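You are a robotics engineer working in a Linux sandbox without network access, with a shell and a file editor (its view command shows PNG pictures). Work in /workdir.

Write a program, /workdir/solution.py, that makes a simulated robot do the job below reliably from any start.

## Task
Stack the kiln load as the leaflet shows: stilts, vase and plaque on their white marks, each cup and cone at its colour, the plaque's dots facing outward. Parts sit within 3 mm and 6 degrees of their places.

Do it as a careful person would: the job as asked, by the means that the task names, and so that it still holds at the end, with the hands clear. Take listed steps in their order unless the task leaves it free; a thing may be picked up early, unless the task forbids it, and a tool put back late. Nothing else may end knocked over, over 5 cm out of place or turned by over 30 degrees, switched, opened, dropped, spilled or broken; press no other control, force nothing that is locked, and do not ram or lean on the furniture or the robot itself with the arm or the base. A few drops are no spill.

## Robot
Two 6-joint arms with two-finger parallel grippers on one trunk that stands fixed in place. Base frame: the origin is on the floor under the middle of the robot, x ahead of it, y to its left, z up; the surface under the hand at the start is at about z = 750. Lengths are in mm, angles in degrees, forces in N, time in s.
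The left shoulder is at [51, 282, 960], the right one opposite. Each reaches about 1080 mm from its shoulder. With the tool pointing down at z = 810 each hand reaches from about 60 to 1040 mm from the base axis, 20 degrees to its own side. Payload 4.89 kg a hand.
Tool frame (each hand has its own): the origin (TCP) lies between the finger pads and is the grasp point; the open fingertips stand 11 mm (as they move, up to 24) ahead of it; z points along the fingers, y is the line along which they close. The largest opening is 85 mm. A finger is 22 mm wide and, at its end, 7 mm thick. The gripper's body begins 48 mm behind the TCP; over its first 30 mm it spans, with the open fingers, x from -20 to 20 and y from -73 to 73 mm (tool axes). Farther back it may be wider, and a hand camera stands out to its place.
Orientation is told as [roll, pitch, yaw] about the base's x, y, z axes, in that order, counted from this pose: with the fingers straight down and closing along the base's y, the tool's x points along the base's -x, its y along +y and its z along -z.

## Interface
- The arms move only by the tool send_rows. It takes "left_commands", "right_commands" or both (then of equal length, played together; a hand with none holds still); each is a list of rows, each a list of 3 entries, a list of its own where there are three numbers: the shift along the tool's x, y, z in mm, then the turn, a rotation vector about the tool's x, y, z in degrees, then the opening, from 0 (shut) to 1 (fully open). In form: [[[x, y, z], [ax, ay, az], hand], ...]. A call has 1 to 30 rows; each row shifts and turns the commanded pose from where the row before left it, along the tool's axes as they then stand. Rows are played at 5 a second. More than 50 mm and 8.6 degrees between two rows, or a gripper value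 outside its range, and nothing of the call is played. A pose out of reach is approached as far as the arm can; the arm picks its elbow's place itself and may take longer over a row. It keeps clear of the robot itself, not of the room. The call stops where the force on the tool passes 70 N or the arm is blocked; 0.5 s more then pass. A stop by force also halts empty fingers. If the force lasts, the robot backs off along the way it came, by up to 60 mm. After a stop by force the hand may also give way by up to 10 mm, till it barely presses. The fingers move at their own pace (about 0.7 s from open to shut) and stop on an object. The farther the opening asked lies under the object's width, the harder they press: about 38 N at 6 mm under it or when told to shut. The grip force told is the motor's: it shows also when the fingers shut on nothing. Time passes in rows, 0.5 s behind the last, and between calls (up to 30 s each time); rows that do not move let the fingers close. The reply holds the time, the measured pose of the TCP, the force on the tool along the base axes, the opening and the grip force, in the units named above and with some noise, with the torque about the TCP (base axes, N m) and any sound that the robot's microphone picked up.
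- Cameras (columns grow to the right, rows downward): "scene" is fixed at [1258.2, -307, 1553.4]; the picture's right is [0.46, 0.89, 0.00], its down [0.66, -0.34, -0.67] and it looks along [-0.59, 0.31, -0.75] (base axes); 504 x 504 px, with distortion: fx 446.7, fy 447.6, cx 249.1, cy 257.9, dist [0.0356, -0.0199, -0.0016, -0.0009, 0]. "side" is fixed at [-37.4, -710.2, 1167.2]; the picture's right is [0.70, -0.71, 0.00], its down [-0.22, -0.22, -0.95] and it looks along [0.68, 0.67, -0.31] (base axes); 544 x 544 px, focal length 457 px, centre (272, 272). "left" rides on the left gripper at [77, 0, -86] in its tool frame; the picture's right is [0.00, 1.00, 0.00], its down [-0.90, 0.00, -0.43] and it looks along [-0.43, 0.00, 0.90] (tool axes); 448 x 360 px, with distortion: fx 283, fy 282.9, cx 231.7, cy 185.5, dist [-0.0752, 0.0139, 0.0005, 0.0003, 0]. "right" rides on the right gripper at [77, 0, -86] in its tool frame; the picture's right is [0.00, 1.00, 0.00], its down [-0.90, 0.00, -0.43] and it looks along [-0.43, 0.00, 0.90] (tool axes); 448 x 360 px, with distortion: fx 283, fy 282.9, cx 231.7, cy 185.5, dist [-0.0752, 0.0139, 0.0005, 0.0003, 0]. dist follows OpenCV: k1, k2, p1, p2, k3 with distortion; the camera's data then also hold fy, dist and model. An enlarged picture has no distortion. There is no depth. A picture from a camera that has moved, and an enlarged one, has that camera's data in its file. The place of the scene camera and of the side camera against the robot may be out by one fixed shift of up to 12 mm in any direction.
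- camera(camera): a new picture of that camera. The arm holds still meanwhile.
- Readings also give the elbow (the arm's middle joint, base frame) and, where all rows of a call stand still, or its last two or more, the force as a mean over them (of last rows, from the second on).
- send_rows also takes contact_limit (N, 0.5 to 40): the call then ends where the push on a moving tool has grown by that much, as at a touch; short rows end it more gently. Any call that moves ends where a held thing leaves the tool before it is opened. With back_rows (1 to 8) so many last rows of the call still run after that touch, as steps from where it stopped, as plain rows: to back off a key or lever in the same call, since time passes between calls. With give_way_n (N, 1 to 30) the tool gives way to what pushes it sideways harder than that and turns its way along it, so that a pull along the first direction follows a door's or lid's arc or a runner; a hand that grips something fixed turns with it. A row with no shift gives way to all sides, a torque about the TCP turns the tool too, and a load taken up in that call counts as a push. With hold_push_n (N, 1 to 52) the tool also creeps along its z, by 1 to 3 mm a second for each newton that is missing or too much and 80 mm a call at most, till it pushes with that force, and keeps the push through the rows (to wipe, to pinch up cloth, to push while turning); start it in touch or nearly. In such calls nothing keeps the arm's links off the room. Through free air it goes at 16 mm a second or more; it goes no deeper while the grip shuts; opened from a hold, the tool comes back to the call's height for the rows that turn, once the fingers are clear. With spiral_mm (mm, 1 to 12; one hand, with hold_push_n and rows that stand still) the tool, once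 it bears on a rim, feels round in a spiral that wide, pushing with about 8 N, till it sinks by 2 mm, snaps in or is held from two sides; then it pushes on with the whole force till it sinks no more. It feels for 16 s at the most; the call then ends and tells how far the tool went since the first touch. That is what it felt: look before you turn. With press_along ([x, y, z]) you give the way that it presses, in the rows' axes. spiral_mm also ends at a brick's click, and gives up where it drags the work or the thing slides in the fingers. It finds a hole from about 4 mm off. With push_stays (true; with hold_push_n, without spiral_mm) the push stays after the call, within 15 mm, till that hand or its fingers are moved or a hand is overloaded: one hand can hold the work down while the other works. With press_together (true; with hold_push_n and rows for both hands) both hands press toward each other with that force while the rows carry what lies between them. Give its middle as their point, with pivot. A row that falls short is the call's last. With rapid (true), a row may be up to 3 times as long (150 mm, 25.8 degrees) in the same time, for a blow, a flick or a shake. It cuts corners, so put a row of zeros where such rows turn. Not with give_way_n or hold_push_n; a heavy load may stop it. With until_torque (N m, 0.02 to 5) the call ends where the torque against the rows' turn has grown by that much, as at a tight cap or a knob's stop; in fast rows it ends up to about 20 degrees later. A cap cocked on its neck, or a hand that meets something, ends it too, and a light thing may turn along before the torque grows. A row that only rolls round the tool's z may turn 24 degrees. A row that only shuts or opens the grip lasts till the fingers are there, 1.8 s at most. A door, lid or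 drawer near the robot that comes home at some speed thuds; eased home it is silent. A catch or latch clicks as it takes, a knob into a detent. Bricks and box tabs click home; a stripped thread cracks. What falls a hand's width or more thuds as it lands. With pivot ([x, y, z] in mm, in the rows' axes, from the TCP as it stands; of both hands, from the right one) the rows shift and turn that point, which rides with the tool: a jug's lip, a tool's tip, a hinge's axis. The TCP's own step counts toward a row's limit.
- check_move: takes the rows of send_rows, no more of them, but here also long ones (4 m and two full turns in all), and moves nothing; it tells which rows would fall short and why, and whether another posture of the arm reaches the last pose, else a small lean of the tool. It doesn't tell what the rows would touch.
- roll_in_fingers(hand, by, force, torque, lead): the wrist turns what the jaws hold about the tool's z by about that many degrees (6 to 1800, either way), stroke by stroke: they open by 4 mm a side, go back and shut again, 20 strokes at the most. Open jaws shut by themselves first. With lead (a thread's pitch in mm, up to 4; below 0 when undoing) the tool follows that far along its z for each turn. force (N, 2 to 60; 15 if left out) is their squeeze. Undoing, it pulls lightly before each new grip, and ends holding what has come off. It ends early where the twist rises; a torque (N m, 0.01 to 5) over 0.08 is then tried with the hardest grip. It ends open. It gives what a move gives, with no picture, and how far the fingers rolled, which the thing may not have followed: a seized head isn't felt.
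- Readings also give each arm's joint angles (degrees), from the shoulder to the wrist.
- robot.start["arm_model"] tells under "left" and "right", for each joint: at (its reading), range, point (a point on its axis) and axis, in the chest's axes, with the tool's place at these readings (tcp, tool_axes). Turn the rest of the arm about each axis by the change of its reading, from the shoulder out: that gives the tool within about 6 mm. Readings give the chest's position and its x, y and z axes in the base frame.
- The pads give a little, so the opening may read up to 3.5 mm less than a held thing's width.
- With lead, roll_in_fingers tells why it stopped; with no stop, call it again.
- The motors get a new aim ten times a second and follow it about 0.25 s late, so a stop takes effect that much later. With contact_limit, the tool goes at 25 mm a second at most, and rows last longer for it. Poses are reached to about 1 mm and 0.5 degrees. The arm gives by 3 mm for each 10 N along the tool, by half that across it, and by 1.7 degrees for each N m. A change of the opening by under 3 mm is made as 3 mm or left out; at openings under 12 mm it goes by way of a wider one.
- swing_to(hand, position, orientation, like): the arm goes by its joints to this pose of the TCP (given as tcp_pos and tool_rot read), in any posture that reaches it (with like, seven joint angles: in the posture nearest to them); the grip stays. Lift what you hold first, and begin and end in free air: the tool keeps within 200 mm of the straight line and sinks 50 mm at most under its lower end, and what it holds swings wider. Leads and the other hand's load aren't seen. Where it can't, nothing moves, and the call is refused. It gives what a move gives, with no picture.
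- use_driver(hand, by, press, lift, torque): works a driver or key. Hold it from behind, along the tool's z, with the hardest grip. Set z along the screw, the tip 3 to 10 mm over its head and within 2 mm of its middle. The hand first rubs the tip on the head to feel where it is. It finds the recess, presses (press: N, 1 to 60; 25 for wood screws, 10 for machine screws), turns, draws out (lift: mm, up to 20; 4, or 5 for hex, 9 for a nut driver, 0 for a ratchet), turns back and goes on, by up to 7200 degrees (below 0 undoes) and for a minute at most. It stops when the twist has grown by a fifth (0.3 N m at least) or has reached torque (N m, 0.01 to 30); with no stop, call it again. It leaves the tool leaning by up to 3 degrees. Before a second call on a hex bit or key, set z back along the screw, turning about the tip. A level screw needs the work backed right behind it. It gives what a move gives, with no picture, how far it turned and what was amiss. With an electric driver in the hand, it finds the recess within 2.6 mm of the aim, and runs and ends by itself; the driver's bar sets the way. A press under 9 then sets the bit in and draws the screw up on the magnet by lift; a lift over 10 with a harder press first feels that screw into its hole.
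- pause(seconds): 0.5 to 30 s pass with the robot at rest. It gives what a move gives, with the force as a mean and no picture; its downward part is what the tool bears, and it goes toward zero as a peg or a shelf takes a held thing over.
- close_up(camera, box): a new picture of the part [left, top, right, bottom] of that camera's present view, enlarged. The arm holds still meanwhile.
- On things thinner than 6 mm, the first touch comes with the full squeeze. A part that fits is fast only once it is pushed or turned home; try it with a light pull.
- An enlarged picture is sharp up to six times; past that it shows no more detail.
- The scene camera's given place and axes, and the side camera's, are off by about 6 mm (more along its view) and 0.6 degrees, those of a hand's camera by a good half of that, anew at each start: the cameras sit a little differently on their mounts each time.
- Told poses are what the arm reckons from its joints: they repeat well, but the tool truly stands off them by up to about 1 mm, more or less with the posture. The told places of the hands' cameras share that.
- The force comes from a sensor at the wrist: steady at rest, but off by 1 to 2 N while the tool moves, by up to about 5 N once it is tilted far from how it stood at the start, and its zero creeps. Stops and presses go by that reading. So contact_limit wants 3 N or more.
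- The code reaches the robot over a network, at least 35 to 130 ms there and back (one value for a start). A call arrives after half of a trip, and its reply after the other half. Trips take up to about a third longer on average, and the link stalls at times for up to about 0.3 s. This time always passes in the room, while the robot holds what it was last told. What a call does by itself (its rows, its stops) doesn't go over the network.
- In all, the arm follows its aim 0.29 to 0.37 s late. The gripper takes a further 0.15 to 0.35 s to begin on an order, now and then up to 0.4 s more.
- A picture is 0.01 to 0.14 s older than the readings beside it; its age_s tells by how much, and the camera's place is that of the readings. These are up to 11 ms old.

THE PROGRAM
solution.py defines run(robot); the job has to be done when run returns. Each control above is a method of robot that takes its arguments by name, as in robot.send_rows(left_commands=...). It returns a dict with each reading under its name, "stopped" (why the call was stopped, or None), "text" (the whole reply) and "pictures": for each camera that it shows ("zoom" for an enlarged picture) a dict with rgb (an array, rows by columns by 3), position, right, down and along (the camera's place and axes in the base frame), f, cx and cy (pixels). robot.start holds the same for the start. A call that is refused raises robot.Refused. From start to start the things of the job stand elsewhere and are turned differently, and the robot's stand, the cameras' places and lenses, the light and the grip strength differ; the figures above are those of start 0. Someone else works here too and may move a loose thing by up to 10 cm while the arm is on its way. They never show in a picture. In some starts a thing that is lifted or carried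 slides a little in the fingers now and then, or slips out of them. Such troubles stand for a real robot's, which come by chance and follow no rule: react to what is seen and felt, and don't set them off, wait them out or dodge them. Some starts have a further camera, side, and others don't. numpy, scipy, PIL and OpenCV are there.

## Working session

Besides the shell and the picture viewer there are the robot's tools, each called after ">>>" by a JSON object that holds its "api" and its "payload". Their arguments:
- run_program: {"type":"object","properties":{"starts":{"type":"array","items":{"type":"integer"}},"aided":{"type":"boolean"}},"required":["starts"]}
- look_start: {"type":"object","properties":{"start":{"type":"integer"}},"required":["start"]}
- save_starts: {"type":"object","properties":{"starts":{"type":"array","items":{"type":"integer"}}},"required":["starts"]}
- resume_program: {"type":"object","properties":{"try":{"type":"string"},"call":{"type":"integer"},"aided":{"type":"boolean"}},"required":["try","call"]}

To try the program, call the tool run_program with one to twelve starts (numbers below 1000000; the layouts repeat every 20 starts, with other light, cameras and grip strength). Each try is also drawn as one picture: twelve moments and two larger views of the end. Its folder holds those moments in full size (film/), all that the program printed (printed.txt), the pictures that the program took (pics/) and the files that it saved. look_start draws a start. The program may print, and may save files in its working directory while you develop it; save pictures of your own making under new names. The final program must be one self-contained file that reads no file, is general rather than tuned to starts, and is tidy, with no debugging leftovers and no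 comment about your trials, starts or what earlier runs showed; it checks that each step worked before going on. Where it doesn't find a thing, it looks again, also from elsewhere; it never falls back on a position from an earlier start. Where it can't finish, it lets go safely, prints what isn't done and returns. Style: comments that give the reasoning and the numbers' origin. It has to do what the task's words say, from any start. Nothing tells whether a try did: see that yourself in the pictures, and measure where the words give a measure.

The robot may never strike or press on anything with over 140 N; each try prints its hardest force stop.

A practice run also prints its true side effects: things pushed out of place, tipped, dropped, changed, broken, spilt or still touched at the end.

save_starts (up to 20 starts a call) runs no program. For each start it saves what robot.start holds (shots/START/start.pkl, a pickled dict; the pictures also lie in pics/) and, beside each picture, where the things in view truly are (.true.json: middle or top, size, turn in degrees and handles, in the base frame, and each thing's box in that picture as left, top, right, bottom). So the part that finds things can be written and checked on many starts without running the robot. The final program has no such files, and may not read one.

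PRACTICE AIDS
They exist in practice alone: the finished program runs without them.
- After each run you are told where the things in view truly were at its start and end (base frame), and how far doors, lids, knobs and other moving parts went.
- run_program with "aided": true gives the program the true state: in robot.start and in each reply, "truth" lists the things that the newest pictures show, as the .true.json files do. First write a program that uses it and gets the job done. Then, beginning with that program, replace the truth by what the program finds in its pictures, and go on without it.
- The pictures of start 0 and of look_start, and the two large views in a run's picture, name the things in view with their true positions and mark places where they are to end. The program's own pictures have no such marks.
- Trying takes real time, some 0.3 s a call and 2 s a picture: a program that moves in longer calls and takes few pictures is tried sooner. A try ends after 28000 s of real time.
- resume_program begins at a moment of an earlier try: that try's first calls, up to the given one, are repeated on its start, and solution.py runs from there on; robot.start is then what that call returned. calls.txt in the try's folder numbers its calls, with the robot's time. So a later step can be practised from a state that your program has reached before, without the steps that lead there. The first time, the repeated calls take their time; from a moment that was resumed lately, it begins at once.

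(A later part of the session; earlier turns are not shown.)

```bash
cd /workdir && sed -n 1,440p src/70_job.py
```

```text
# ---------------------------------------------------------------------------------------
# What is where
# ---------------------------------------------------------------------------------------

class Part:
    """A part of the kit: what it looks like, and its pose when last seen."""

    def __init__(self, name, shape, colour=None):
        self.name, self.shape, self.colour = name, shape, colour
        self.at = None
        self.near = []    # points at which to look, once it is missed
        self.home = None  # a plate's pose on its stand

    def middle(self):
        return moved(self.at, self.shape.middle)

    def distance(self, other):
        return np.linalg.norm(self.middle() - other.middle())

    def miss(self):
        if self.at is not None:
            self.at, self.near = None, [self.middle()]


class Place:
    """A place in the load, told from the slab, the shelf or the plaque."""

    def __init__(self, shape, base, position, z, depth=0.0):
        self.shape, self.base, self.offset = shape, base, shift(*position, z)
        self.depth = depth  # how far a peg, spigot or socket rim stands above the seat
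        self.colour, self.part = None, None
        self.fillings = 0

    def goal(self):
        return self.base.at @ self.offset

    def error(self, at):
        """How far a pose is from this place, in mm and in degrees."""
        off = inverse(self.goal()) @ at
        spin = 0 if self.shape in ROUND else wrap(heading(off[:, 0]), HANDLING[self.shape].period)
        return np.linalg.norm(off[:3, 3]), max(abs(spin), lean(off))

    def accepts(self, at):
        """The task allows 3 mm and 6 degrees; first tries leave room for errors of sight."""
        share = min(0.6 + 0.1 * self.fillings, 0.95)
        if self.shape is PLAQUE:  # its error passes on to the cones, which add 0.6 mm
            share -= 0.2
        off, spin = self.error(at)
        return off < 3 * share and spin < 6 * share


class Table:
    """The parts, the places that the leaflet gives them, and all else that is in the way."""

    def __init__(self):
        kit = [("stilt", STILT, "pale")] * 2 + [("tall prop", TALL_PROP, "pale")] * 3
        kit += [("short prop", SHORT_PROP, "terracotta")] * 3
        kit += [(f"{colour} cup", CUP, colour) for colour in ("pink", "blue")]
        kit += [(f"{colour} cone", CONE, colour) for colour in ("yellow", "pink", "green")]
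        self.slab, self.rack = Part("slab", SLAB), Part("rack", RACK)
        self.shelf, self.plaque = Part("shelf", SHELF), Part("plaque", PLAQUE, "terracotta")
        self.parts = [Part(*entry) for entry in kit]
        self.parts += [Part("vase", VASE, "green"), self.plaque, self.shelf, Part("cover", COVER)]
        self.room = None  # where the leaflets (x) and the wall (y) begin

        # The leaflet's steps, in its order. The colours are read off the rings and the dots.
        slab, shelf = self.slab, self.shelf
        self.cups = [Place(CUP, slab, at, SLAB_TOP + STILT.height) for at in RINGS]
        self.cones = [Place(CONE, self.plaque, at, SOCKET_FLOOR, PLAQUE.height - SOCKET_FLOOR)
                      for at in SOCKETS]
        self.steps = [
            [Place(STILT, slab, at, SLAB_TOP) for at in RINGS],
            self.cups,
            [Place(TALL_PROP, slab, at, SLAB_TOP, SLAB.height - SLAB_TOP) for at in POSTS],
            [Place(SHELF, slab, (0, 0), SLAB_TOP + TALL, SPIGOT)],
            [Place(VASE, shelf, VASE_MARK, PLATE_TOP),
             Place(PLAQUE, shelf, PLAQUE_MARK, PLATE_TOP)],
            self.cones,
            [Place(SHORT_PROP, shelf, at, PLATE_TOP, SPIGOT - PLATE_TOP) for at in POSTS],
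            [Place(COVER, shelf, (0, 0), PLATE_TOP + SHORT, SPIGOT)]]
        self.places = sum(self.steps, [])

    def floor(self):
        """The slab, or the shelf once that is on: what the load is being built on."""
        return self.slab if self.shelf in self.loose() else self.shelf

    def loose(self):
        return [part for part in self.parts if all(place.part is not part for place in self.places)]

    def open_places(self):
        """The filled places that can be seen and reached from above."""
        places = []
        for place in self.places:
            if place.part and place.shape in PLATES:  # it hides all that came before it
                places.clear()
            if place.part and place.shape is CUP:     # and a cup hides its stilt
                stilt = self.steps[0][self.cups.index(place)]
                places = [other for other in places if other is not stilt]
            if place.part and place.shape is not COVER:
                places.append(place)
        return places

    def bodies(self, *without):
        return ([(part.shape, part.at) for part in (self.slab, self.rack, *self.parts)
                 if part.at is not None and part not in without]
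                + [(STAND, shift(z=-STAND.height) @ part.home) for part in self.parts
                   if part.home is not None])

    def obstacles(self, *without):
        ahead, left = self.room
        # The leaflets' tops are 270 mm above the table.
        room = Shape([box((ahead, 2000), (-2000, 2000), (0, TABLE + 275)),
                      box((-500, 2000), (left, 2000), (0, 3000))])
        return Obstacles(self.bodies(*without) + [(room, np.eye(4))])

    def ground(self, spot):
        """The height of the topmost surface on which a part can rest at a spot."""
        heights = [TABLE]
        for shape, at in self.bodies():
            top = {SLAB: SLAB_TOP, SHELF: PLATE_TOP, COVER: PLATE_TOP, RACK: RACK_FLOOR}.get(shape)
            local = moved(inverse(at), (*spot, at[2, 3]))
            if top and (abs(local[:2]) < shape.points[:, :2].max(axis=0)).all():
                heights.append(at[2, 3] + top)
        return max(heights)

    def clearance(self, shape, at):
        """How far a body's lowest point is above the ground under its middle."""
        return moved(at, shape.points)[:, 2].min() - self.ground(moved(at, shape.middle)[:2])

    def settled(self, shape, at):
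        """A sighted pose, set true if within 3 degrees of upright or 3 mm of the ground."""
        if lean(at) < 3:
            at = level(at)
        elif shape in (*ROUND, STILT):  # its turn about its own axis doesn't show: put x level
            at = at @ turn("z", heading(at[2, :2]) - 90)
        elif shape is CONE:             # of its three like faces, count the lowest as the front
            at = max((at @ turn("z", yaw) for yaw in (0, 120, 240)), key=lambda at: at[2, 1])
        above = self.clearance(shape, at)
        return shift(z=-above) @ at if abs(above) < 3 else at

    def free_spots(self, part):
        """Spots on the table with much room around them and within easy reach, the best first."""
        spots = box(range(400, 860, 20), range(-460, 461, 20), [TABLE])
        room = self.obstacles(part).beside(spots).min(axis=1)
        merit = np.minimum(room, 90) - np.linalg.norm(spots[:, :2] - (560, 0), axis=1) / 15
        merit[room < part.shape.radius + 5] = -np.inf
        best = []
        while len(best) < 6 and merit.max() > -np.inf:
            best.append(spots[merit.argmax()])
            merit[np.linalg.norm(spots - best[-1], axis=1) < 110] = -np.inf
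        return [shift(*spot) for spot in best]

    def survey(self, views):
        """Views prepared for a search, without the colours of all that is known."""
        survey = Survey(views)
        for part in self.parts:
            if part.at is not None:
                survey.explain(part.colour or "pale", moved(part.at, part.shape.points))
            if part.at is not None and part.shape is SHELF:
                survey.explain("green", moved(part.at, circle(28, PLATE_TOP, *VASE_MARK)))
        for place, ring in zip(self.cups, RINGS):
            for colour in ("pale", place.colour):
                survey.explain(colour, moved(self.slab.at, circle(33, SLAB_TOP, *ring)))
        return survey

    def spots(self, survey, colour, height):
        """Patches of a colour on the table or the shelf, as points on the surface under them."""
        floors = [TABLE] + [TABLE + SLAB_TOP + TALL + PLATE_TOP] * (self.floor() is self.shelf)
        return [np.r_[spot, self.ground(spot)] for floor in floors
                for spot in survey.spots(colour, floor + height)[:20]
                if spot[0] < self.room[0] - 5 and spot[1] < self.room[1] - 10
                and self.ground(spot) >= floor - 3]

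    def find_flat_things(self, views):
        """Find the plates on their stands, and the rack in which some cones wait."""
        for part in (*(part for part in self.parts if part.shape in PLATES), self.rack):
            z = TABLE + (0 if part is self.rack else STAND.height)
            at, _ = find_flat(views, part.shape, z, [at for _, at in self.bodies()])
            at, quality = fit(views, part.shape, [at, at @ turn("z", 180)], (4, 4, 0, 0, 0, 4))
            debug(f"found {part.name} {quality:.2f} at {at[:3, 3].round()}")
            if quality > 0.25:
                part.at, part.home = at, None if part is self.rack else at

    def find_upright(self, views):
        """Find the parts that stand as they should. True ones score over 0.6, others 0.5."""
        survey, sightings = self.survey(views), []
        for shape, colour in dict.fromkeys((p.shape, p.colour) for p in self.parts if p.at is None):
            for foot in self.spots(survey, colour, 0.75 * shape.height):
                _, at = survey.guesses(colour, shape, all_around(shape, [UPRIGHT]), foot, 24)[0]
                sightings.append((*survey.confirm(colour, shape, at, self.bodies()), shape, colour))
        for at, score, shape, colour in sorted(sightings, key=lambda sighting: -sighting[1]):
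            part = next((p for p in self.parts if (p.shape, p.colour) == (shape, colour)
                         and p.at is None), None)
            if part and score > 0.58 and not self.taken(moved(at, shape.middle)):
                part.at = at
                debug(f"found {part.name} {score:.2f} at {at[:3, 3].round()}")

    def taken(self, point):
        """Whether a known thing has its middle about here."""
        return any(np.linalg.norm(point - moved(at, shape.middle)) < 12
                   for shape, at in self.bodies() if shape not in (STAND, RACK))

    def find_plate(self, part, views):
        """Find a plate that has fallen or been moved: first near where it was, then anywhere."""
        others = self.bodies()
        known = [at for shape, at in others if shape in (SLAB, *PLATES)]
        anywhere, _ = find_flat(views, part.shape, TABLE + STAND.height, known)
        for point in part.near + [anywhere[:3, 3]]:
            near = facing_most(views, point, 4)
            found = sorted(fallen_plate(near[0], part.shape, point), key=lambda guess: -guess[0])
            guesses = [at for _, at in found if not self.taken(moved(at, part.shape.middle))][:12]
            at, _ = fit(near, part.shape, guesses, (8, 8, 14, 9, 9, 4), others)
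            ends = [at, at @ turn("z", 180)]
            at, quality = fit(near, part.shape, ends, (3, 3, 4, 3, 3, 2), others)
            debug(f"NOTE plate {part.name} q={quality:.2f} at {at[:3, 3]} lean {lean(at):.0f}")
            if quality > 0.45 and not self.taken(moved(at, part.shape.middle)):
                part.at = at
                return

    def leads(self, part, views):
        """Points at which a missing part may be, however it lies, the likeliest first."""
        survey = self.survey(views)
        attitudes = list(all_around(part.shape, sum(RESTS[part.shape], [])))
        feet = [foot for height in (12, 0.75 * part.shape.height)
                for foot in self.spots(survey, part.colour, height)[:8]]
        guesses = [survey.guesses(part.colour, part.shape, attitudes, foot, 24)[0] for foot in feet]
        guesses.sort(key=lambda guess: -guess[0])
        debug("   leads", [(round(float(s), 2), moved(at, part.shape.middle).round()) for s, at in guesses[:4]])
        rings = [place.goal()[:3, 3] for place in self.steps[0]
                 if part.shape is STILT and not place.part]
        return ([moved(at, part.shape.middle) for score, at in guesses[:4] if score > 0.15]
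                + part.near + rings)

    def sightings(self, part, point, views):
        """The poses at which close views of a point show a part beyond doubt."""
        shape, survey, others = part.shape, self.survey(views), self.bodies()
        # It may rest in any way, on the ground or propped on something.
        tilts = [np.eye(4)] + [turn(axis, angle) for axis in "xy" for angle in (-18, 18)]
        foot = *point[:2], max(self.ground(point[:2]) - 32, TABLE)
        found = survey.guesses(part.colour, shape, all_around(shape, sum(RESTS[shape], []), tilts),
                               foot, 18, range(0, 37, 6))
        guesses = [at for rank, (_, at) in enumerate(found) if rank < 30 or lean(at) < 1]
        at, _ = fit(views, shape, guesses, (3, 3, 4, 9, 9, 9), others)
        # Outlines look much the same end for end, so each half turn is tried too, about
        # the middle of the whole and about that of its main piece.
        ends = [at] + [at @ shift(z=z) @ turn(axis, 180) @ shift(z=-z) for axis in "xyz"
                       for z in {shape.middle[2], shape.pieces[0][:, 2].max() / 2}]
        if shape is CUP:
            ends = [end for end in ends if survey.mouth_first(part.colour, end)] or ends
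        fits = [fit(views, shape, end, (2, 2, 2, 3, 3, 3), others) for end in ends]
        scores = [(quality, survey.likeness(part.colour, shape, at, np.zeros((1, 3)))[0], at)
                  for at, quality in fits]
        # Of two that look alike, the one that rests on the ground is meant.
        quality, likeness, at = max(scores, key=lambda score: score[0] + score[1] / 2
                                    - abs(self.clearance(shape, score[2])) / 200)
        debug(f"NOTE studied {part.name} q={quality:.2f} like {likeness:.2f} middle {moved(at, shape.middle)} lean {lean(at):.0f}")
        # Chance matches stay under 0.45 in both. Against a ground of the part's own colour
        # the likeness is low, and the edges have to be the clearer for it.
        if quality > 0.4 and likeness > 0.1 and quality + likeness / 2 > 0.75:
            yield at
        # On its white ring a stilt doesn't stand out at all; the bare ring scores 0.25.
        for place in self.steps[0]:
            if shape is STILT and np.linalg.norm((place.goal()[:3, 3] - point)[:2]) < 30:
                at, quality = fit(views, STILT, place.goal(), (15, 15, 0, 0, 0, 0), others)
                debug(f"NOTE on ring q={quality:.2f} at {at[:3, 3]}")
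                if quality > 0.5:
                    yield at


# ---------------------------------------------------------------------------------------
# The job
# ---------------------------------------------------------------------------------------

# What a hand holds: `at` is the part's pose in the tool frame.
Hold = collections.namedtuple("Hold", "arm part grasp at")


def around(shape, at, margin):
    """Points that frame a body with a margin."""
    return (moved(at, skin(shape, 12))[:, None] + box(*[(-margin, margin)] * 3)).reshape(-1, 3)


class Job:
    def __init__(self, robot):
        self.arms = [Arm(robot, "left"), Arm(robot, "right")]
        self.table = Table()
        self.hold, self.ready = None, False
        self.sweep_yaws = itertools.cycle((0, 30, -30))

    # ---- moving ----

    def overhead(self, arm, target):
        """The way up, and across to above a pose, that clears everything near it."""
        def at_height(top):
            return [arm.within_reach(shift(z=top - end[2, 3]) @ end) for end in (arm.aim, target)]

        top = max(arm.aim[2, 3], target[2, 3])
        if not self.table.room:
            return at_height(max(top, TABLE + 150))
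        carried = self.hold if self.hold and self.hold.arm is arm else None
        obstacles = self.table.obstacles(self.hold and self.hold.part)
        for _ in range(2):  # higher up the reach is less, so the way is checked once more
            rise = 0
            for tool in arm.route(*at_height(top), 30):
                points = hand_points(tool, max(arm.grip, arm.opening))
                if carried:  # it may slide down by about a pad's length without falling
                    points = np.vstack([points, moved(shift(z=-20) @ tool @ carried.at,
                                                      skin(carried.part.shape, 10))])
                rise = max(rise, obstacles.rise(points, 25) + 15)
            top += min(rise, max(0, TABLE + 400 - top))
        return at_height(top)

    def travel(self, arm, target):
        arm.move(*self.overhead(arm, target), target)

    def park(self, arm):
        home = hand_pose(np.multiply(REST, (1, arm.sign, 1)), pitch=10)
        if not np.allclose(arm.aim, home, atol=2):
            self.travel(arm, home)

    def use(self, arm):
        """One arm works at a time; the other waits in front of its own shoulder."""
        for other in self.arms:
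            if other is not arm:
                self.park(other)

    # ---- looking ----

    def sweep(self):
        """Wide views of the whole table from above the leaflets, from a new side each time."""
        views, yaw = [], next(self.sweep_yaws)
        for arm in self.arms:
            self.use(arm)
            for x, y, pitch in ((430, 380, 10), (600, 380, 10), (750, 380, 0),
                                (750, 130, 0), (600, 130, 10), (430, 130, 10)):
                self.travel(arm, hand_pose((x, y * arm.sign, 1110), yaw, pitch))
                views.append(arm.look())
            if arm.wood is None:
                arm.wood = commonest_chroma(views[-6:])
        return views

    def circle_around(self, arm, points, stations):
        """Enlarged views of some points from several (height above the lowest, yaw, pitch)."""
        self.use(arm)
        middle, obstacles, views = points.mean(axis=0), self.table.obstacles(), []
        for height, yaw, pitch in stations:
            # Where there is no room, the hand leans less, then rises, then turns less.
            lowest = points[:, 2].min() + height
            options = (arm.facing(middle, lowest + rise, -yaw * arm.sign * share, less)
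                       for share in (1, 0.5, 0) for rise in range(0, 161, 40)
                       for less in range(pitch, -41, -5))
            tool = next((tool for tool in options if effort(arm, tool, OPEN, obstacles, 0) < 11
                         and obstacles.rise(hand_points(tool, OPEN), 25) < -15), None)
            if tool is not None:
                self.travel(arm, tool)
                views.append(arm.look(points))
        return views

    def set_up(self):
        """Find the slab and the room's limits, calibrate both cameras, then find the parts."""
        table, views = self.table, self.sweep()
        slab, score = find_flat(views, SLAB, TABLE)
        debug(f"found slab {score:.2f}")
        if score < 0.5:  # the slab scores about 0.8, the plates 0.4
            raise Trouble("the slab was not found")
        table.room = room_limits(views, slab)
        table.slab.at, seen = slab, []
        for arm in reversed(self.arms):
            close = self.circle_around(arm, around(SLAB, slab, 8),
                                       ((280, 0, 10), (170, 80, 5), (220, 40, -15),
                                        (170, 0, 0), (200, -40, 20), (170, -80, 5)))
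            arm.align(close)
            at, scatter = calibrate(arm, close, slab)
            debug(f"{arm.side} camera calibrated; its views agree within {scatter:.1f} mm")
            if scatter > 2.5:
                raise Trouble(f"the {arm.side} camera's views of the slab disagree")
            seen.append(at)
        # The arms' reckonings differ by up to 2 mm; both are shifted to agree on the slab.
        difference = untwist(inverse(seen[0]) @ seen[1])
        if np.linalg.norm(difference) > 8:
            raise Trouble("the two hands' cameras disagree about the slab")
        slab = seen[0] @ twist(difference / 2)
        slab[2, 3] = TABLE
        for arm, at in zip(reversed(self.arms), seen):
            arm.offset = shift(*(slab - at)[:3, 3])
            arm.aim = arm.offset @ arm.aim
        table.slab.at = slab
        marks = [moved(slab, circle(29.5, SLAB_TOP, *at)) for at in RINGS]
        for place, colour in zip(table.cups, read_colours(close[0], marks, ("pink", "blue"))):
            place.colour = colour
        table.find_flat_things(views)
        table.find_upright(views)
        self.ready = True
        self.search(views)

    def study(self, part, point):
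        """Look at a point from three sides; say if the part is there, and note how it lies."""
        reach = part.shape.radius + 25
        views = self.circle_around(self.arms[int(point[1] < 0)],
                                   point + box((-reach, reach), (-reach, reach), (-10, 10)),
                                   ((130, 0, 0), (130, 70, 0), (130, -70, 0)))
        for at in self.table.sightings(part, point, views) if views else ():
            if not self.table.taken(moved(at, part.shape.middle)):
                if part.shape is STILT and lean(at) < 3:
                    at = at @ spikes_turn(views[0], at)
                part.at = self.table.settled(part.shape, at)
                return True
        return False

    def search(self, views):
        """Follow the leads in wide views to each part that is missing."""
        for part in reversed(self.table.parts):  # the plates first: they hide other things
            if part.at is None and part.shape in PLATES:
                self.table.find_plate(part, views)
            elif part.at is None:
                tried = []
                for point in self.table.leads(part, views):
                    if all(np.linalg.norm(point - other) > 20 for other in tried):
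                        tried.append(point)
                        if self.study(part, point):
                            break

    def read_dots(self):
        """Read the colour of the dot on the plaque's front under each socket."""
        plaque = self.table.plaque.at
        views = self.circle_around(self.arms[1], around(PLAQUE, plaque, 10),
                                   [(100, heading(plaque[:3, 1]), -20)])
        if not views:
            raise Trouble("the camera has no room in front of the plaque's dots")
        dots = [moved(plaque @ shift(x, -15, 7) @ ON_SIDE, circle(2.5, 0)) for x, _ in SOCKETS]
        colours = read_colours(views[0], dots, ("yellow", "pink", "green"))
        for place, colour in zip(self.table.cones, colours):
            place.colour = colour
        debug("dots", [place.colour for place in self.table.cones])

    def measure(self, arm, part):
        """Look closely at a resting part and note where it is."""
        view = arm.look(around(part.shape, part.at, 14))
```

```bash
cd /workdir && sed -n 441,890p src/70_job.py
```

```text
        others, middle = self.table.bodies(part), shift(*moved(part.at, part.shape.middle))
        # Wide views don't tell how a cone is turned, or the plaque's front from its back.
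        upright = lean(part.at) < 5
        turns = {CONE: (0, 15, -15, 30, -30, 45, -45, 60), PLAQUE: (0, 180)}.get(part.shape, [0])
        guesses = [middle @ turn("z", yaw) @ inverse(middle) @ part.at
                   for yaw in (turns if upright else [0])]
        on_end = part.shape in (*ROUND, STILT) and abs(part.at[2, 2]) > 0.99
        swivel = 0 if on_end else 4 if part.shape in PLATES else 8
        at, quality = fit([view], part.shape, guesses, (6, 6, 0, 0, 0, swivel), others)
        if part.shape is STILT and upright:
            spin = wrap(heading(spikes_turn(view, at)[:, 0]), 120)
            at, quality = fit([view], STILT, at @ turn("z", spin), (1, 1, 0, 0, 0, 3), others)
        debug(f"   measured {part.name} q={quality:.2f} moved {untwist(inverse(part.at) @ at).round(1)}")
        if quality < SEEN:
            part.miss()
            raise Trouble(f"the {part.name} is not where it was")
        part.at = at

    def look_in_hand(self):
        """Measure how the held part lies in the fingers: it may have slid or swung."""
        arm, part, grasp, held = self.hold
        if arm.opening < grasp.width - 6:
            raise Trouble(f"the {part.name} has left the fingers")
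        at = arm.tool @ held
        view = arm.look(np.vstack([around(part.shape, at, 10),
                                   around(part.shape, shift(z=-20) @ at, 5)]))
        at, others = view.tool @ held, self.table.bodies(part)
        # A frame between the pads, with its z as nearly downward as they allow.
        pads = view.tool @ shift(z=12) @ turn("y", heading(-view.tool[2, [2, 0]]))
        guesses = [pads @ shift(z=slide) @ turn("y", swing) @ inverse(pads) @ at
                   for slide in range(0, 31, 6) for swing in (0, -8, 8, -16, 16)]
        # One view hardly tells a slide from a shift sideways, but weight only pulls down:
        # a shift is believed only where it explains the picture clearly better.
        spin = 0 if part.shape in ROUND else 2
        (at, quality), (other, rival) = (
            fit([view], part.shape, guesses, (sideways, 1, 3.5, 0.5, 4.5, spin), others, pads)
            for sideways in (0, 4))
        debug(f"   in hand q={quality:.2f} rival {rival:.2f} open {arm.opening} change",
              untwist(inverse(pads) @ at @ inverse(view.tool @ held) @ pads).round(1))
        if rival > quality + 0.12:
            at, quality = other, rival
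            debug("NOTE rival", untwist(inverse(pads) @ at @ inverse(view.tool @ held) @ pads).round(1))
        if quality < SEEN:
            raise Trouble(f"the {part.name} lies askew in the fingers")
        self.hold = Hold(arm, part, grasp, inverse(view.tool) @ at)

    def sight(self, place):
        """Where a place is, as the carrying hand's camera shows its base from here."""
        arm, part, _, held = self.hold
        base = place.base
        if part.shape not in PLATES:  # a plate hides all that is under it
            view = arm.look(around(base.shape, base.at, 8))
            others = self.table.bodies(part, base) + [(part.shape, view.tool @ held)]
            at, quality = fit([view], base.shape, base.at, (3, 3, 0, 0, 0, 2), others)
            debug(f"   base q={quality:.2f} moved {untwist(inverse(base.at) @ at).round(1)}")
            if quality < SEEN:
                raise Trouble(f"the {base.name} is not where it was")
            if base is self.table.plaque:  # it is light enough to be nudged by a cone
                base.at = at
            return at @ place.offset
        return place.goal()

    def inspect(self):
        """Check from three sides the placed parts that lie open; what is off counts as loose."""
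        table = self.table
        floor, places = table.floor(), table.open_places()
        if not places:
            return
        tier = moved(floor.at, box((-108, 108), (-78, 78), (0, 100)))
        views = self.circle_around(self.arms[1], tier, ((200, 0, -10), (200, 70, 0), (200, -70, 0)))
        for place in places:
            part = place.part
            play = 4, 4, 0, 0, 0, 0 if part.shape in ROUND else 5
            at, quality = fit(views, part.shape, part.at, play, table.bodies(part))
            if part.shape in PLATES:
                debug(f"   inspected {part.name} q={quality:.2f} moved {(at - part.at)[:2, 3]}")
                part.at = at if quality > 0.4 else part.at
            elif quality < 0.4 or place.base.at is None:
                debug(f"NOTE   inspected {part.name} q={quality:.2f}")
                part.miss()
                place.part = None
            else:
                debug(f"   inspected {part.name} q={quality:.2f} off %.1f spin %.1f" % place.error(at), (at - place.goal())[:2, 3])
                part.at = at
                place.part = part if place.accepts(at) else None

    # ---- handling ----

    def plan(self, part, goals):
        """The easiest (arm, grasp, goal) that takes a part to one of some poses, or None."""
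        obstacles = self.table.obstacles(part)
        ways = [(grasp.penalty + (180 - lean(part.at @ grasp.tool)) / 8, grasp)
                for grasp in grasps(part.shape) if not grasp.grounded or lean(part.at) > 60]
        ways.sort(key=lambda way: way[0])
        least, best, known = np.inf, None, {}
        for (floor, grasp), arm in itertools.product(ways, self.arms):
            if floor > least:
                break
            tool = part.at @ grasp.tool
            cost = grasp.penalty + effort(arm, tool, grasp.opening, obstacles, 60)
            if cost > least or cost == np.inf:
                continue
            cost += np.linalg.norm(untwist(inverse(arm.aim) @ tool)[3:]) / 120
            for goal in goals:
                key = arm, grasp.width, *(goal @ grasp.tool * (50, 50, 50, 1)).round().ravel()
                if key not in known:
                    known[key] = effort(arm, goal @ grasp.tool, grasp.width + 9, obstacles, 60)
                if cost + known[key] < least:
                    least, best = cost + known[key], (arm, grasp, goal)
        debug(best and f"   plan {best[0].side} cost {least:.1f} lean {180 - lean(part.at @ best[1].tool):.0f}"
                       f" to {180 - lean(best[2] @ best[1].tool):.0f} open {best[1].opening}")
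        return best

    def pick(self, part, goals):
        """Take a part in hand; return the goal chosen for it, or None if none can be reached."""
        lift = HANDLING[part.shape].lift

        def above(share):  # half up and half back along the fingers keeps the part in view
            return shift(z=share * lift / 2) @ part.at @ grasp.tool @ shift(z=-share * lift / 2)

        for _ in range(4):
            plan = self.plan(part, goals)
            if not plan:
                return None
            arm, grasp, goal = plan
            self.use(arm)
            arm.grip, arm.purpose = grasp.opening, part.at @ grasp.tool
            self.travel(arm, above(1))
            self.measure(arm, part)
            off = untwist(inverse(arm.aim) @ above(1))
            if np.linalg.norm(off[:3]) < 4 and np.linalg.norm(off[3:]) < 5:
                break
        else:
            raise Trouble(f"the {part.name} is found in a new place at each look")
        arm.move(above(0.75))
        if arm.feel(above(0), 5, 5):
            part.miss()
            arm.fail(f"the fingers met something on the way down to the {part.name}")
        if grasp.grounded:
            arm.feel(shift(z=-6) @ arm.aim, 1, 4)
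        arm.set_grip(0)
        if abs(arm.opening - grasp.width) > 4:
            found = arm.opening
            arm.set_grip(grasp.opening)
            part.miss()
            arm.fail(f"the fingers closed to {found:.0f} mm at the {part.name}")
        # The fingers have centred the part between them.
        view = arm.look(around(part.shape, part.at, 10))
        held = inverse(view.tool) @ part.at
        centred = view.tool @ shift(y=(inverse(grasp.tool) - held)[1, 3]) @ held
        play = 2, 2, 0, 0, 0, 0 if part.shape in ROUND else 3
        at, quality = fit([view], part.shape, centred, play, self.table.bodies(part))
        self.hold = Hold(arm, part, grasp, inverse(view.tool) @ (at if quality > SEEN else centred))
        for place in self.table.places:
            if place.part is part:
                place.part = None
        debug(f"   gripped q={quality:.2f} opening {arm.opening} force {arm.force} moved {untwist(inverse(centred) @ at).round(1)}")
        return goal

    def holding_at(self, goal):
        """The tool pose that has the held part at a goal, as it now lies in the fingers."""
        _, part, grasp, held = self.hold
        tool = goal @ inverse(held)
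        # It was planned with room to spare; this allows for the margins in the hand's model.
        if self.table.obstacles(part).gap(hand_points(shift(z=5) @ tool, grasp.width)) < -2:
            raise Trouble(f"the {part.name} has swung too far in the fingers")
        return tool

    def lower(self, goal, place=None):
        """Carry the held part to a pose and set it down there, by sight and by touch."""
        arm, part = self.hold[:2]
        arm.purpose = goal @ self.hold.grasp.tool
        depth = place.depth if place else 0
        spin = inverse(place.goal()) @ goal if place else None
        # A part that only has to be set right isn't lifted to where it could fall far.
        near = np.linalg.norm(untwist(inverse(part.at) @ goal)) < 10
        hover = depth + (8 if near else 18)
        if near:
            arm.move(shift(z=hover) @ arm.aim)
        else:
            arm.move(*self.overhead(arm, shift(z=hover) @ goal @ inverse(self.hold.at)))
        self.look_in_hand()
        # A miss leaves the part on a rim; later tries go 1.2 mm to each side of the sighting.
        for nudge in [np.zeros(3)] * 2 + list(circle(1.2, 0, corners=4)):
            arm.feel(shift(z=hover) @ self.holding_at(goal), 5, 5)
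            self.look_in_hand()
            if place:
                goal = self.sight(place) @ spin
            tool = shift(*nudge) @ self.holding_at(goal)
            touched = (arm.feel(shift(z=depth + 5) @ tool, 3, 5)
                       or arm.feel(shift(z=-8) @ tool, 1.5, 5))
            if part.shape in PLATES:  # on a spigot it would tip in the fingers before it is felt
                self.look_in_hand()
            at = arm.tool @ self.hold.at
            x, y, z = (at - goal)[:3, 3]
            debug(f"   down touched {touched} off {np.r_[x, y, z, untwist(inverse(goal) @ at)[3:]].round(1)} force {arm.force}")
            # The lowest rim to be caught on is a peg's top, 6.5 mm above the seat.
            seated = -4 < z < 2.5 and np.hypot(x, y) < 2 and lean(inverse(goal) @ at) < 3
            if (touched and seated) or (not place and z < 5):
                self.release(goal)
                return
            arm.move(shift(z=max(5, hover - z)) @ arm.aim)
        arm.fail(f"the {part.name} does not go down onto its seat")

    def release(self, at):
        arm, part, grasp, _ = self.hold
        # Opened in one go, the squeezed pads may flick a light part aside by 2 or 3 mm.
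        arm.set_grip(max(arm.opening, grasp.width) + 1)
        arm.set_grip(grasp.opening if part.shape in PLATES else grasp.width + 9)
        for place in self.table.places:  # cones ride along in the plaque
            if place.part and place.base is part:
                place.part.at = at @ inverse(part.at) @ place.part.at
        self.hold, part.at = None, at
        lift = shift(z=HANDLING[part.shape].lift / 2)
        arm.move(lift @ arm.aim @ inverse(lift))
        if turns_to_right(part.shape, at) == 0:
            self.measure(arm, part)
        else:  # on its side it may roll or settle
            part.miss()
            if not self.study(part, part.near[0]):
                raise Trouble(f"the {part.name} did not stay where it was put")

    def handy(self, part, at, obstacles):
        """Whether a part at some pose could easily be taken, and be turned nearer to upright."""
        return any(effort(arm, at @ grasp.tool, grasp.opening, obstacles, 60) < 16
                   for grasp in righting_grasps(part.shape, turns_to_right(part.shape, at))
                   for arm in self.arms)

    def set_aside(self, part):
        """Put a part on a free spot, a quarter turn nearer to upright if the hand has room."""
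        shape, obstacles = part.shape, self.table.obstacles(part)
        turns, spots = turns_to_right(shape, part.at), self.table.free_spots(part)
        for rests in RESTS[shape][max(turns - 1, 0):turns + 1]:
            goals = [spot @ resting(shape, turn("z", yaw) @ rest)
                     for spot in spots for rest in rests for yaw in range(0, 360, 30)]
            # A round part that is laid down may have any side up.
            spins = range(0, 360, 30) if shape in (*ROUND, STILT) and rests[0] is ON_SIDE else [0]
            goal = self.pick(part, [goal @ turn("z", spin) for goal in goals
                                    if self.handy(part, goal, obstacles) for spin in spins])
            if goal is not None:
                debug(f"NOTE sets aside {part.name} to {goal[:3, 3]} lean {lean(goal):.0f}")
                self.lower(goal)
                return True
        return shape is CONE and turns > 0 and self.drag(part)

    def plan_drag(self, part):
        """The shortest slide, then turn, that brings a lying cone to where it can be pinched.

        Returns the arm and its tool poses in the frame of the cone as it lies, or None.
        """
        table, middle = self.table, shift(*part.middle())
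        # 5 mm apart, the tips bear on its faces 4 mm under the ridge, over the centre of mass.
        astride = [pinch((0, 5, 18), 90 * sign, 90 * sign, 0, 5) for sign in (1, -1)]
        obstacles, ground = table.obstacles(part), table.ground(middle[:2, 3])
        # The cone itself is low enough to pass under a plate on its stand.
        low = table.obstacles(part, *(other for other in table.loose() if other.shape in PLATES))

        def placed(x, y, yaw):
            return middle @ shift(x, y) @ turn("z", yaw) @ inverse(middle) @ part.at

        def clear(path):
            return all(low.gap(moved(shift(z=2) @ at, skin(CONE, 6))) > -1.5
                       and abs(table.ground(moved(at, CONE.middle)[:2]) - ground) < 1
                       for at in reversed(path))

        slides = {(x, y): [placed(x * share, y * share, 0)
                           for share in np.linspace(0, 1, 2 + int(np.hypot(x, y) / 5))]
                  for x, y in itertools.product(range(-150, 151, 10), repeat=2)}
        moves = [(*end, yaw) for end, path in slides.items() if clear(path)
                 for yaw in range(-180, 181, 15)]
        for x, y, yaw in sorted(moves, key=np.linalg.norm):
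            spin = [placed(x, y, yaw * share) for share in np.linspace(0, 1, 1 + abs(yaw) // 5)]
            if not (clear(spin[::3]) and self.handy(part, spin[-1], obstacles)):
                continue
            path = slides[x, y] + spin[1:]
            for arm, grip in itertools.product(self.arms, astride):
                if all(effort(arm, at @ grip, 5, obstacles, 40) < np.inf for at in path):
                    return arm, [inverse(part.at) @ at @ grip for at in path]
        return None

    def drag(self, part):
        """Slide a lying cone into the open, the fingertips astride its ridge."""
        plan = self.plan_drag(part)
        if not plan:
            return False
        arm, path = plan
        debug(f"NOTE drags {untwist(part.at @ path[-1] @ inverse(part.at @ path[0]))[5]} to {(part.at @ path[-1])[:3, 3]} with {arm.side}")
        self.use(arm)
        arm.grip = 40
        self.travel(arm, shift(z=40) @ part.at @ path[0])
        self.measure(arm, part)
        tools = [part.at @ step for step in path]
        arm.set_grip(5)
        if not arm.feel(shift(z=6) @ tools[0], 5, 5):
            arm.feel(shift(z=-5) @ tools[0], 1.5, 4)
        touch = shift(z=(arm.aim - tools[0])[2, 3])
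        arm.play([touch @ tool for tool in tools], hold_push_n=6)
        arm.aim = arm.tool
        arm.set_grip(20)
        part.at = tools[-1] @ inverse(path[0])
        part.miss()
        arm.move(shift(z=30) @ arm.aim)
        if not self.study(part, part.near[0]):
            raise Trouble(f"the {part.name} did not slide as planned")
        return True

    def make_way(self, part, place):
        """Clear the load of a stray part, or else move the wanted part or a neighbour of it."""
        table = self.table
        loose = [other for other in table.loose() if other is not part and other.at is not None
                 and other.shape not in PLATES]
        strays = [other for other in loose
                  if np.linalg.norm((other.middle() - place.goal()[:3, 3])[:2]) < 80
                  and table.ground(other.middle()[:2]) > TABLE + RACK_FLOOR]
        # Parts that are already placed are the last resort.
        placed = [other.part for other in table.open_places() if other.shape not in (*PLATES, CONE)]
        neighbours = [other for group in (loose, placed)
                      for other in sorted(group, key=part.distance) if part.distance(other) < 130]
        if not any(map(self.set_aside, strays + [part] * (part.shape not in PLATES) + neighbours)):
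            raise Trouble(f"no hand has room to take the {part.name}")

    def fill(self, place):
        """Bring a fitting part to a place."""
        if place.shape is CONE and place.colour is None:
            self.read_dots()
        kind = [part for part in self.table.loose()
                if part.shape is place.shape and place.colour in (None, part.colour)]
        if all(part.at is None for part in kind):
            raise Trouble(f"the {kind[0].name} was not found")
        part = min((part for part in kind if part.at is not None),
                   key=lambda part: np.linalg.norm(part.middle() - place.goal()[:3, 3]))
        debug(part.name)
        if place.accepts(part.at):  # it fell right, or was hidden for a while
            place.part = part
            return
        if place.fillings >= 6:
            raise Trouble(f"the {part.name} does not stay in its place")
        period = HANDLING[part.shape].period
        goals = [place.goal() @ turn("z", yaw) for yaw in range(0, 360, period)]
        for _ in range(6):
            goal = None if turns_to_right(part.shape, part.at) else self.pick(part, goals)
            if goal is not None:
                break
            self.make_way(part, place)
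        else:
            raise Trouble(f"no hand has room to take the {part.name} to its place")
        self.lower(goal, place)
        place.fillings += 1
        debug("   rests off %.1f spin %.1f" % place.error(part.at), (part.at - place.goal())[:2, 3])
        # A plate that is down on its props is located by their spigots.
        if part.shape in PLATES or place.accepts(part.at):
            place.part = part

    def stack(self):
        """Work through the leaflet; a step is done once it and all before it pass inspection."""
        due = []
        for step in self.table.steps:
            due += step
            while not all(place.part for place in due):
                self.fill(next(place for place in due if not place.part))
                if all(place.part for place in due):
                    self.inspect()

    # ---- when things go wrong ----

    def let_go(self):
        """Empty the hand: by touch alone, as it isn't known how the part lies in it."""
        if not self.hold:
            return
        arm, part, grasp, held = self.hold
        if arm.opening > grasp.width - 6:
            attitude, obstacles = pose((arm.tool @ held)[:3, :3]), self.table.obstacles(part)
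            goals = [spot @ resting(part.shape, turn("z", yaw) @ attitude)
                     for spot in self.table.free_spots(part) for yaw in range(0, 360, 30)]
            if part.shape in PLATES or not goals:  # back to where it came from
                goals = [part.at]
            tool = min((shift(z=30) @ goal @ inverse(held) for goal in goals),
                       key=lambda tool: effort(arm, tool, grasp.opening, obstacles, 60))
            self.travel(arm, shift(z=20) @ tool)
            arm.feel(shift(z=-35) @ tool, 3, 5)
        arm.set_grip(grasp.opening)
        part.at, self.hold = arm.tool @ held, None
        part.miss()
        part.near[0][2] = self.table.ground(part.near[0][:2]) + 10

    def recover(self):
        """Look over the table again: what else has moved, and where is what is missed?"""
        self.let_go()
        table, views = self.table, self.sweep()
        survey = Survey(views)
        for part in table.loose():
            if part.at is not None:
                others = table.bodies(part)
                if part.colour:
                    at, score = survey.confirm(part.colour, part.shape, part.at, others)
                else:
                    at, score = fit(views, part.shape, part.at, (4, 4, 0, 0, 0, 3), others)
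                debug(f"      confirm {part.name} {score:.2f}")
                if score < 0.5 or np.linalg.norm((at - part.at)[:3, 3]) > 5:
                    part.miss()
        for place in table.places:
            if place.shape in PLATES and not place.part and self.fetch_back(place, views):
                views = self.sweep()
        self.inspect()
        self.search(views)

    def fetch_back(self, place, views):
        """Take a fallen plate back to its stand, so that what it hit can be seen and mended."""
        plate = next(part for part in self.table.parts if part.shape is place.shape)
        if plate.at is None:
            self.table.find_plate(plate, views)
        if plate.at is None:
            raise Trouble(f"the {plate.name} was not found")
        if plate.home is None or np.linalg.norm((plate.at - plate.home)[:3, 3]) < 60:
            return False
        if place.base.at is not None and place.accepts(plate.at):
            place.part = plate
            return False
        if self.pick(plate, [plate.home]) is None:
            raise Trouble(f"no hand has room to take the {plate.name}")
        self.lower(plate.home)
        return True

    def run(self):
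        """Stack the load; give up after eight fresh looks that have brought it no further."""
        fewest, looks = len(self.table.parts), 0
        while looks < 8:
            try:
                self.recover() if self.ready else self.set_up()
                self.stack()
                break
            except SETBACKS as trouble:
                debug(__import__("traceback").format_exc() if not isinstance(trouble, Trouble) else "")
                print(f"TROUBLE Looking again, because {trouble}.")
            left = len(self.table.loose())
            fewest, looks = min(left, fewest), 1 if left < fewest else looks + 1
        for finish in (self.let_go, *(functools.partial(self.park, arm) for arm in self.arms)):
            try:
                finish()
            except SETBACKS as trouble:
                print(f"While clearing away, {trouble}.")
        left = [part.name for part in self.table.loose()]
        print(f"Not in place: {', '.join(left)}." if left else "The load is stacked.")


def run(robot):
    Job(robot).run()
```

```bash
cd /workdir && cat tmp/rm.py; cat tmp/x_dev.py; ls tmp | head -150
```

```text
from q2 import *
RIMS=Shape([np.vstack([triangle(22.8,z,*at) for z in (16.1,16.2)]) for at in SOCKETS])
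def scores(views,at,others):
    middle=shift(*PLAQUE.middle)
    ends=[at]+[at@middle@turn(axis,180)@inverse(middle) for axis in "xyz"]
    return ' '.join(f"[{lean(e):3.0f} ax{heading(e[:2,2]):4.0f} {fit(views,RIMS,e,(1,1,0,0,0,0),[*others,(PLAQUE,e)])[1]:.2f} n{sum(len(Edges(v,RIMS,e,[*others,(PLAQUE,e)],1).points) for v in views):3}]" for e in ends)
D=pickle.load(open('reg0.pkl','rb'))+pickle.load(open('reg1.pkl','rb'))
for d in D:
    if d['name']!='plaque': continue
    V,c=loadlog(d['run']); n=d['n']; vs=[v for v in V if v.tag=='circle_around' and n-5<=v.e['n']<=n][-3:]
    print(d['run'],n,d['tr']['tilt'],scores(vs,max(d['C'],key=lambda c:c['q'])['at'],[]))
for run in ('028_start116','028_start108','028_start113','028_start120','025_start16','026_start16','028_start118'):
    V,c=loadlog(run)
    for v in V:
        for f in v.e['fits'][:1]:
            if f['shape']=='PLAQUE' and v.tag=='measure':
                tr=[t for t in v.e['truth'] if 'plaque' in t['name']]
                print(run,v.e['n'],tr and tr[0]['tilt'],scores([v],f['at'],[(globals()[n],a) for n,a in f['others']]))

# ---- dev logging ----
import pickle, time, sys, traceback, builtins
LOG=[]; SEEN_T={}; STATE=dict(truth=[],clock=0,n=0)
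_out=open('log.txt','w')
def print(*a):
    builtins.print(f"[{STATE['n']} {STATE['clock']:.0f}]",*a,file=_out,flush=True)
debug=print
class Spy:
    def __init__(s,r): s._r=r; s.start=r.start; s.Refused=r.Refused; STATE['truth']=r.start.get('truth',[])
    def __getattr__(s,n):
        f=getattr(s._r,n)
        def g(**k):
            rep=f(**k); STATE['n']+=1; STATE['clock']=rep.get('clock',STATE['clock'])
            if 'truth' in rep:
                STATE['truth']=rep['truth']
                for t in rep['truth']:
                    old=SEEN_T.setdefault(t['name'],[]); c=np.array(t['centre'])
                    if not any(np.linalg.norm(c-o['centre'])<2.5 and abs(t.get('tilt',0)-o.get('tilt',0))<2 for o in old):
                        if STATE['n']>30: print('      TRUE',t['name'],t['centre'],'yaw',t.get('yaw'),'tilt',t.get('tilt'))
                        old.append(t)
            if rep.get('stopped') and 'contact_limit' not in k or 'sound' in rep['text'].lower() or 'spiral_mm' in k:
                print('      REPLY',n,rep.get('stopped'),{a:b for a,b in rep.items() if not a.startswith(('left_','right_','chest','pict','truth','text','clock','stopped'))},rep['text'][:200].replace('\n',' | '))
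            elif rep.get('stopped') and 'as much as was asked' not in rep['stopped']: print('      stop:',rep['stopped'])
            return rep
        return g
_look=Arm.look
def look(self,points=None):
    v=_look(self,points)
    LOG.append(dict(tag=sys._getframe(1).f_code.co_name,n=STATE['n'],side=self.side,rgb=np.uint8(v.rgb),f=v.f,c=v.centre,told=v.told,tool=v.tool,opening=self.opening,mount=self.mount,wood=self.wood,truth=STATE['truth'],fits=[]))
    v.log=LOG[-1]
    return v
Arm.look=look
_fit=fit
NAMES={v:k for k,v in list(globals().items()) if isinstance(v,Shape)}
def fit(views,shape,guess,play,others=(),frame=None,**k):
    r=_fit(views,shape,guess,play,others,frame,**k)
    if len(views)==1 and sys._getframe(1).f_code.co_name not in('calibrate',):
        views[0].log['fits'].append(dict(shape=NAMES.get(shape),guess=np.reshape(guess,(-1,4,4))[0],play=play,frame=frame,at=r[0],q=r[1],others=[(NAMES.get(s),a) for s,a in others]))
    return r
KEYS=[('stilt','stilt'),('tall','tall'),('short','short'),('cup','cup'),('cone','witness'),('vase','vase'),('plaque','plaque'),('shelf','shelf'),('cover','cover')]
def run(robot):
    np.set_printoptions(precision=1,suppress=True,linewidth=200)
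    job=Job(Spy(robot)); t0=time.process_time()
    try: job.run()
    except Exception:
        print(traceback.format_exc()); builtins.print('CRASH',traceback.format_exc()[-300:])
    finally:
        for e in LOG:
            a=job.arms[e['side']=='right']; e['mount']=a.mount; e['offset']=a.offset; e['told_mount']=a.told_mount; e['wood']=a.wood
        pickle.dump(LOG,open('log.pkl','wb')); pickle.dump(STATE['truth'],open('end.pkl','wb'))
        print('cpu',time.process_time()-t0)
        builtins.print('placed',17-len(job.table.loose()))
a.png
a1.py
a2.py
a3.py
a30.txt
a31.txt
a4.py
b.png
bundle.py
col.py
dev.py
fa.py
final_a.py
io0.py
layouts.pkl
leaf.png
lib0.py
mc.py
mc_a.txt
mc_b.txt
mklay.py
mont.py
mount8.pkl
o.png
o1
o1.png
o2
o2.png
o_CUP.png
o_VASE.png
p1.py
p2.py
p3.py
p4.py
pb.py
pc.py
pg.py
pg2.py
pg3.py
q1.py
q2.py
q3.py
q4.py
q5.py
q6.py
q7.py
q8.py
r0.txt
r1.txt
refit.py
reg.py
reg0.pkl
reg1.pkl
reg2.py
rm.py
rv.txt
s.py
scene_0.png
scene_12.png
scene_14.png
scene_18.png
scene_6.png
side_0.png
side_12.png
side_18.png
side_6.png
st.py
sum.py
t1.py
t2.py
t3.py
t4.py
t5.py
t6.py
t7.py
t8.py
truth.py
v.py
x_cone.py
x_data.py
x_dev.py
x_drop.py
x_lying.py
x_read.py
x_truth.py
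```

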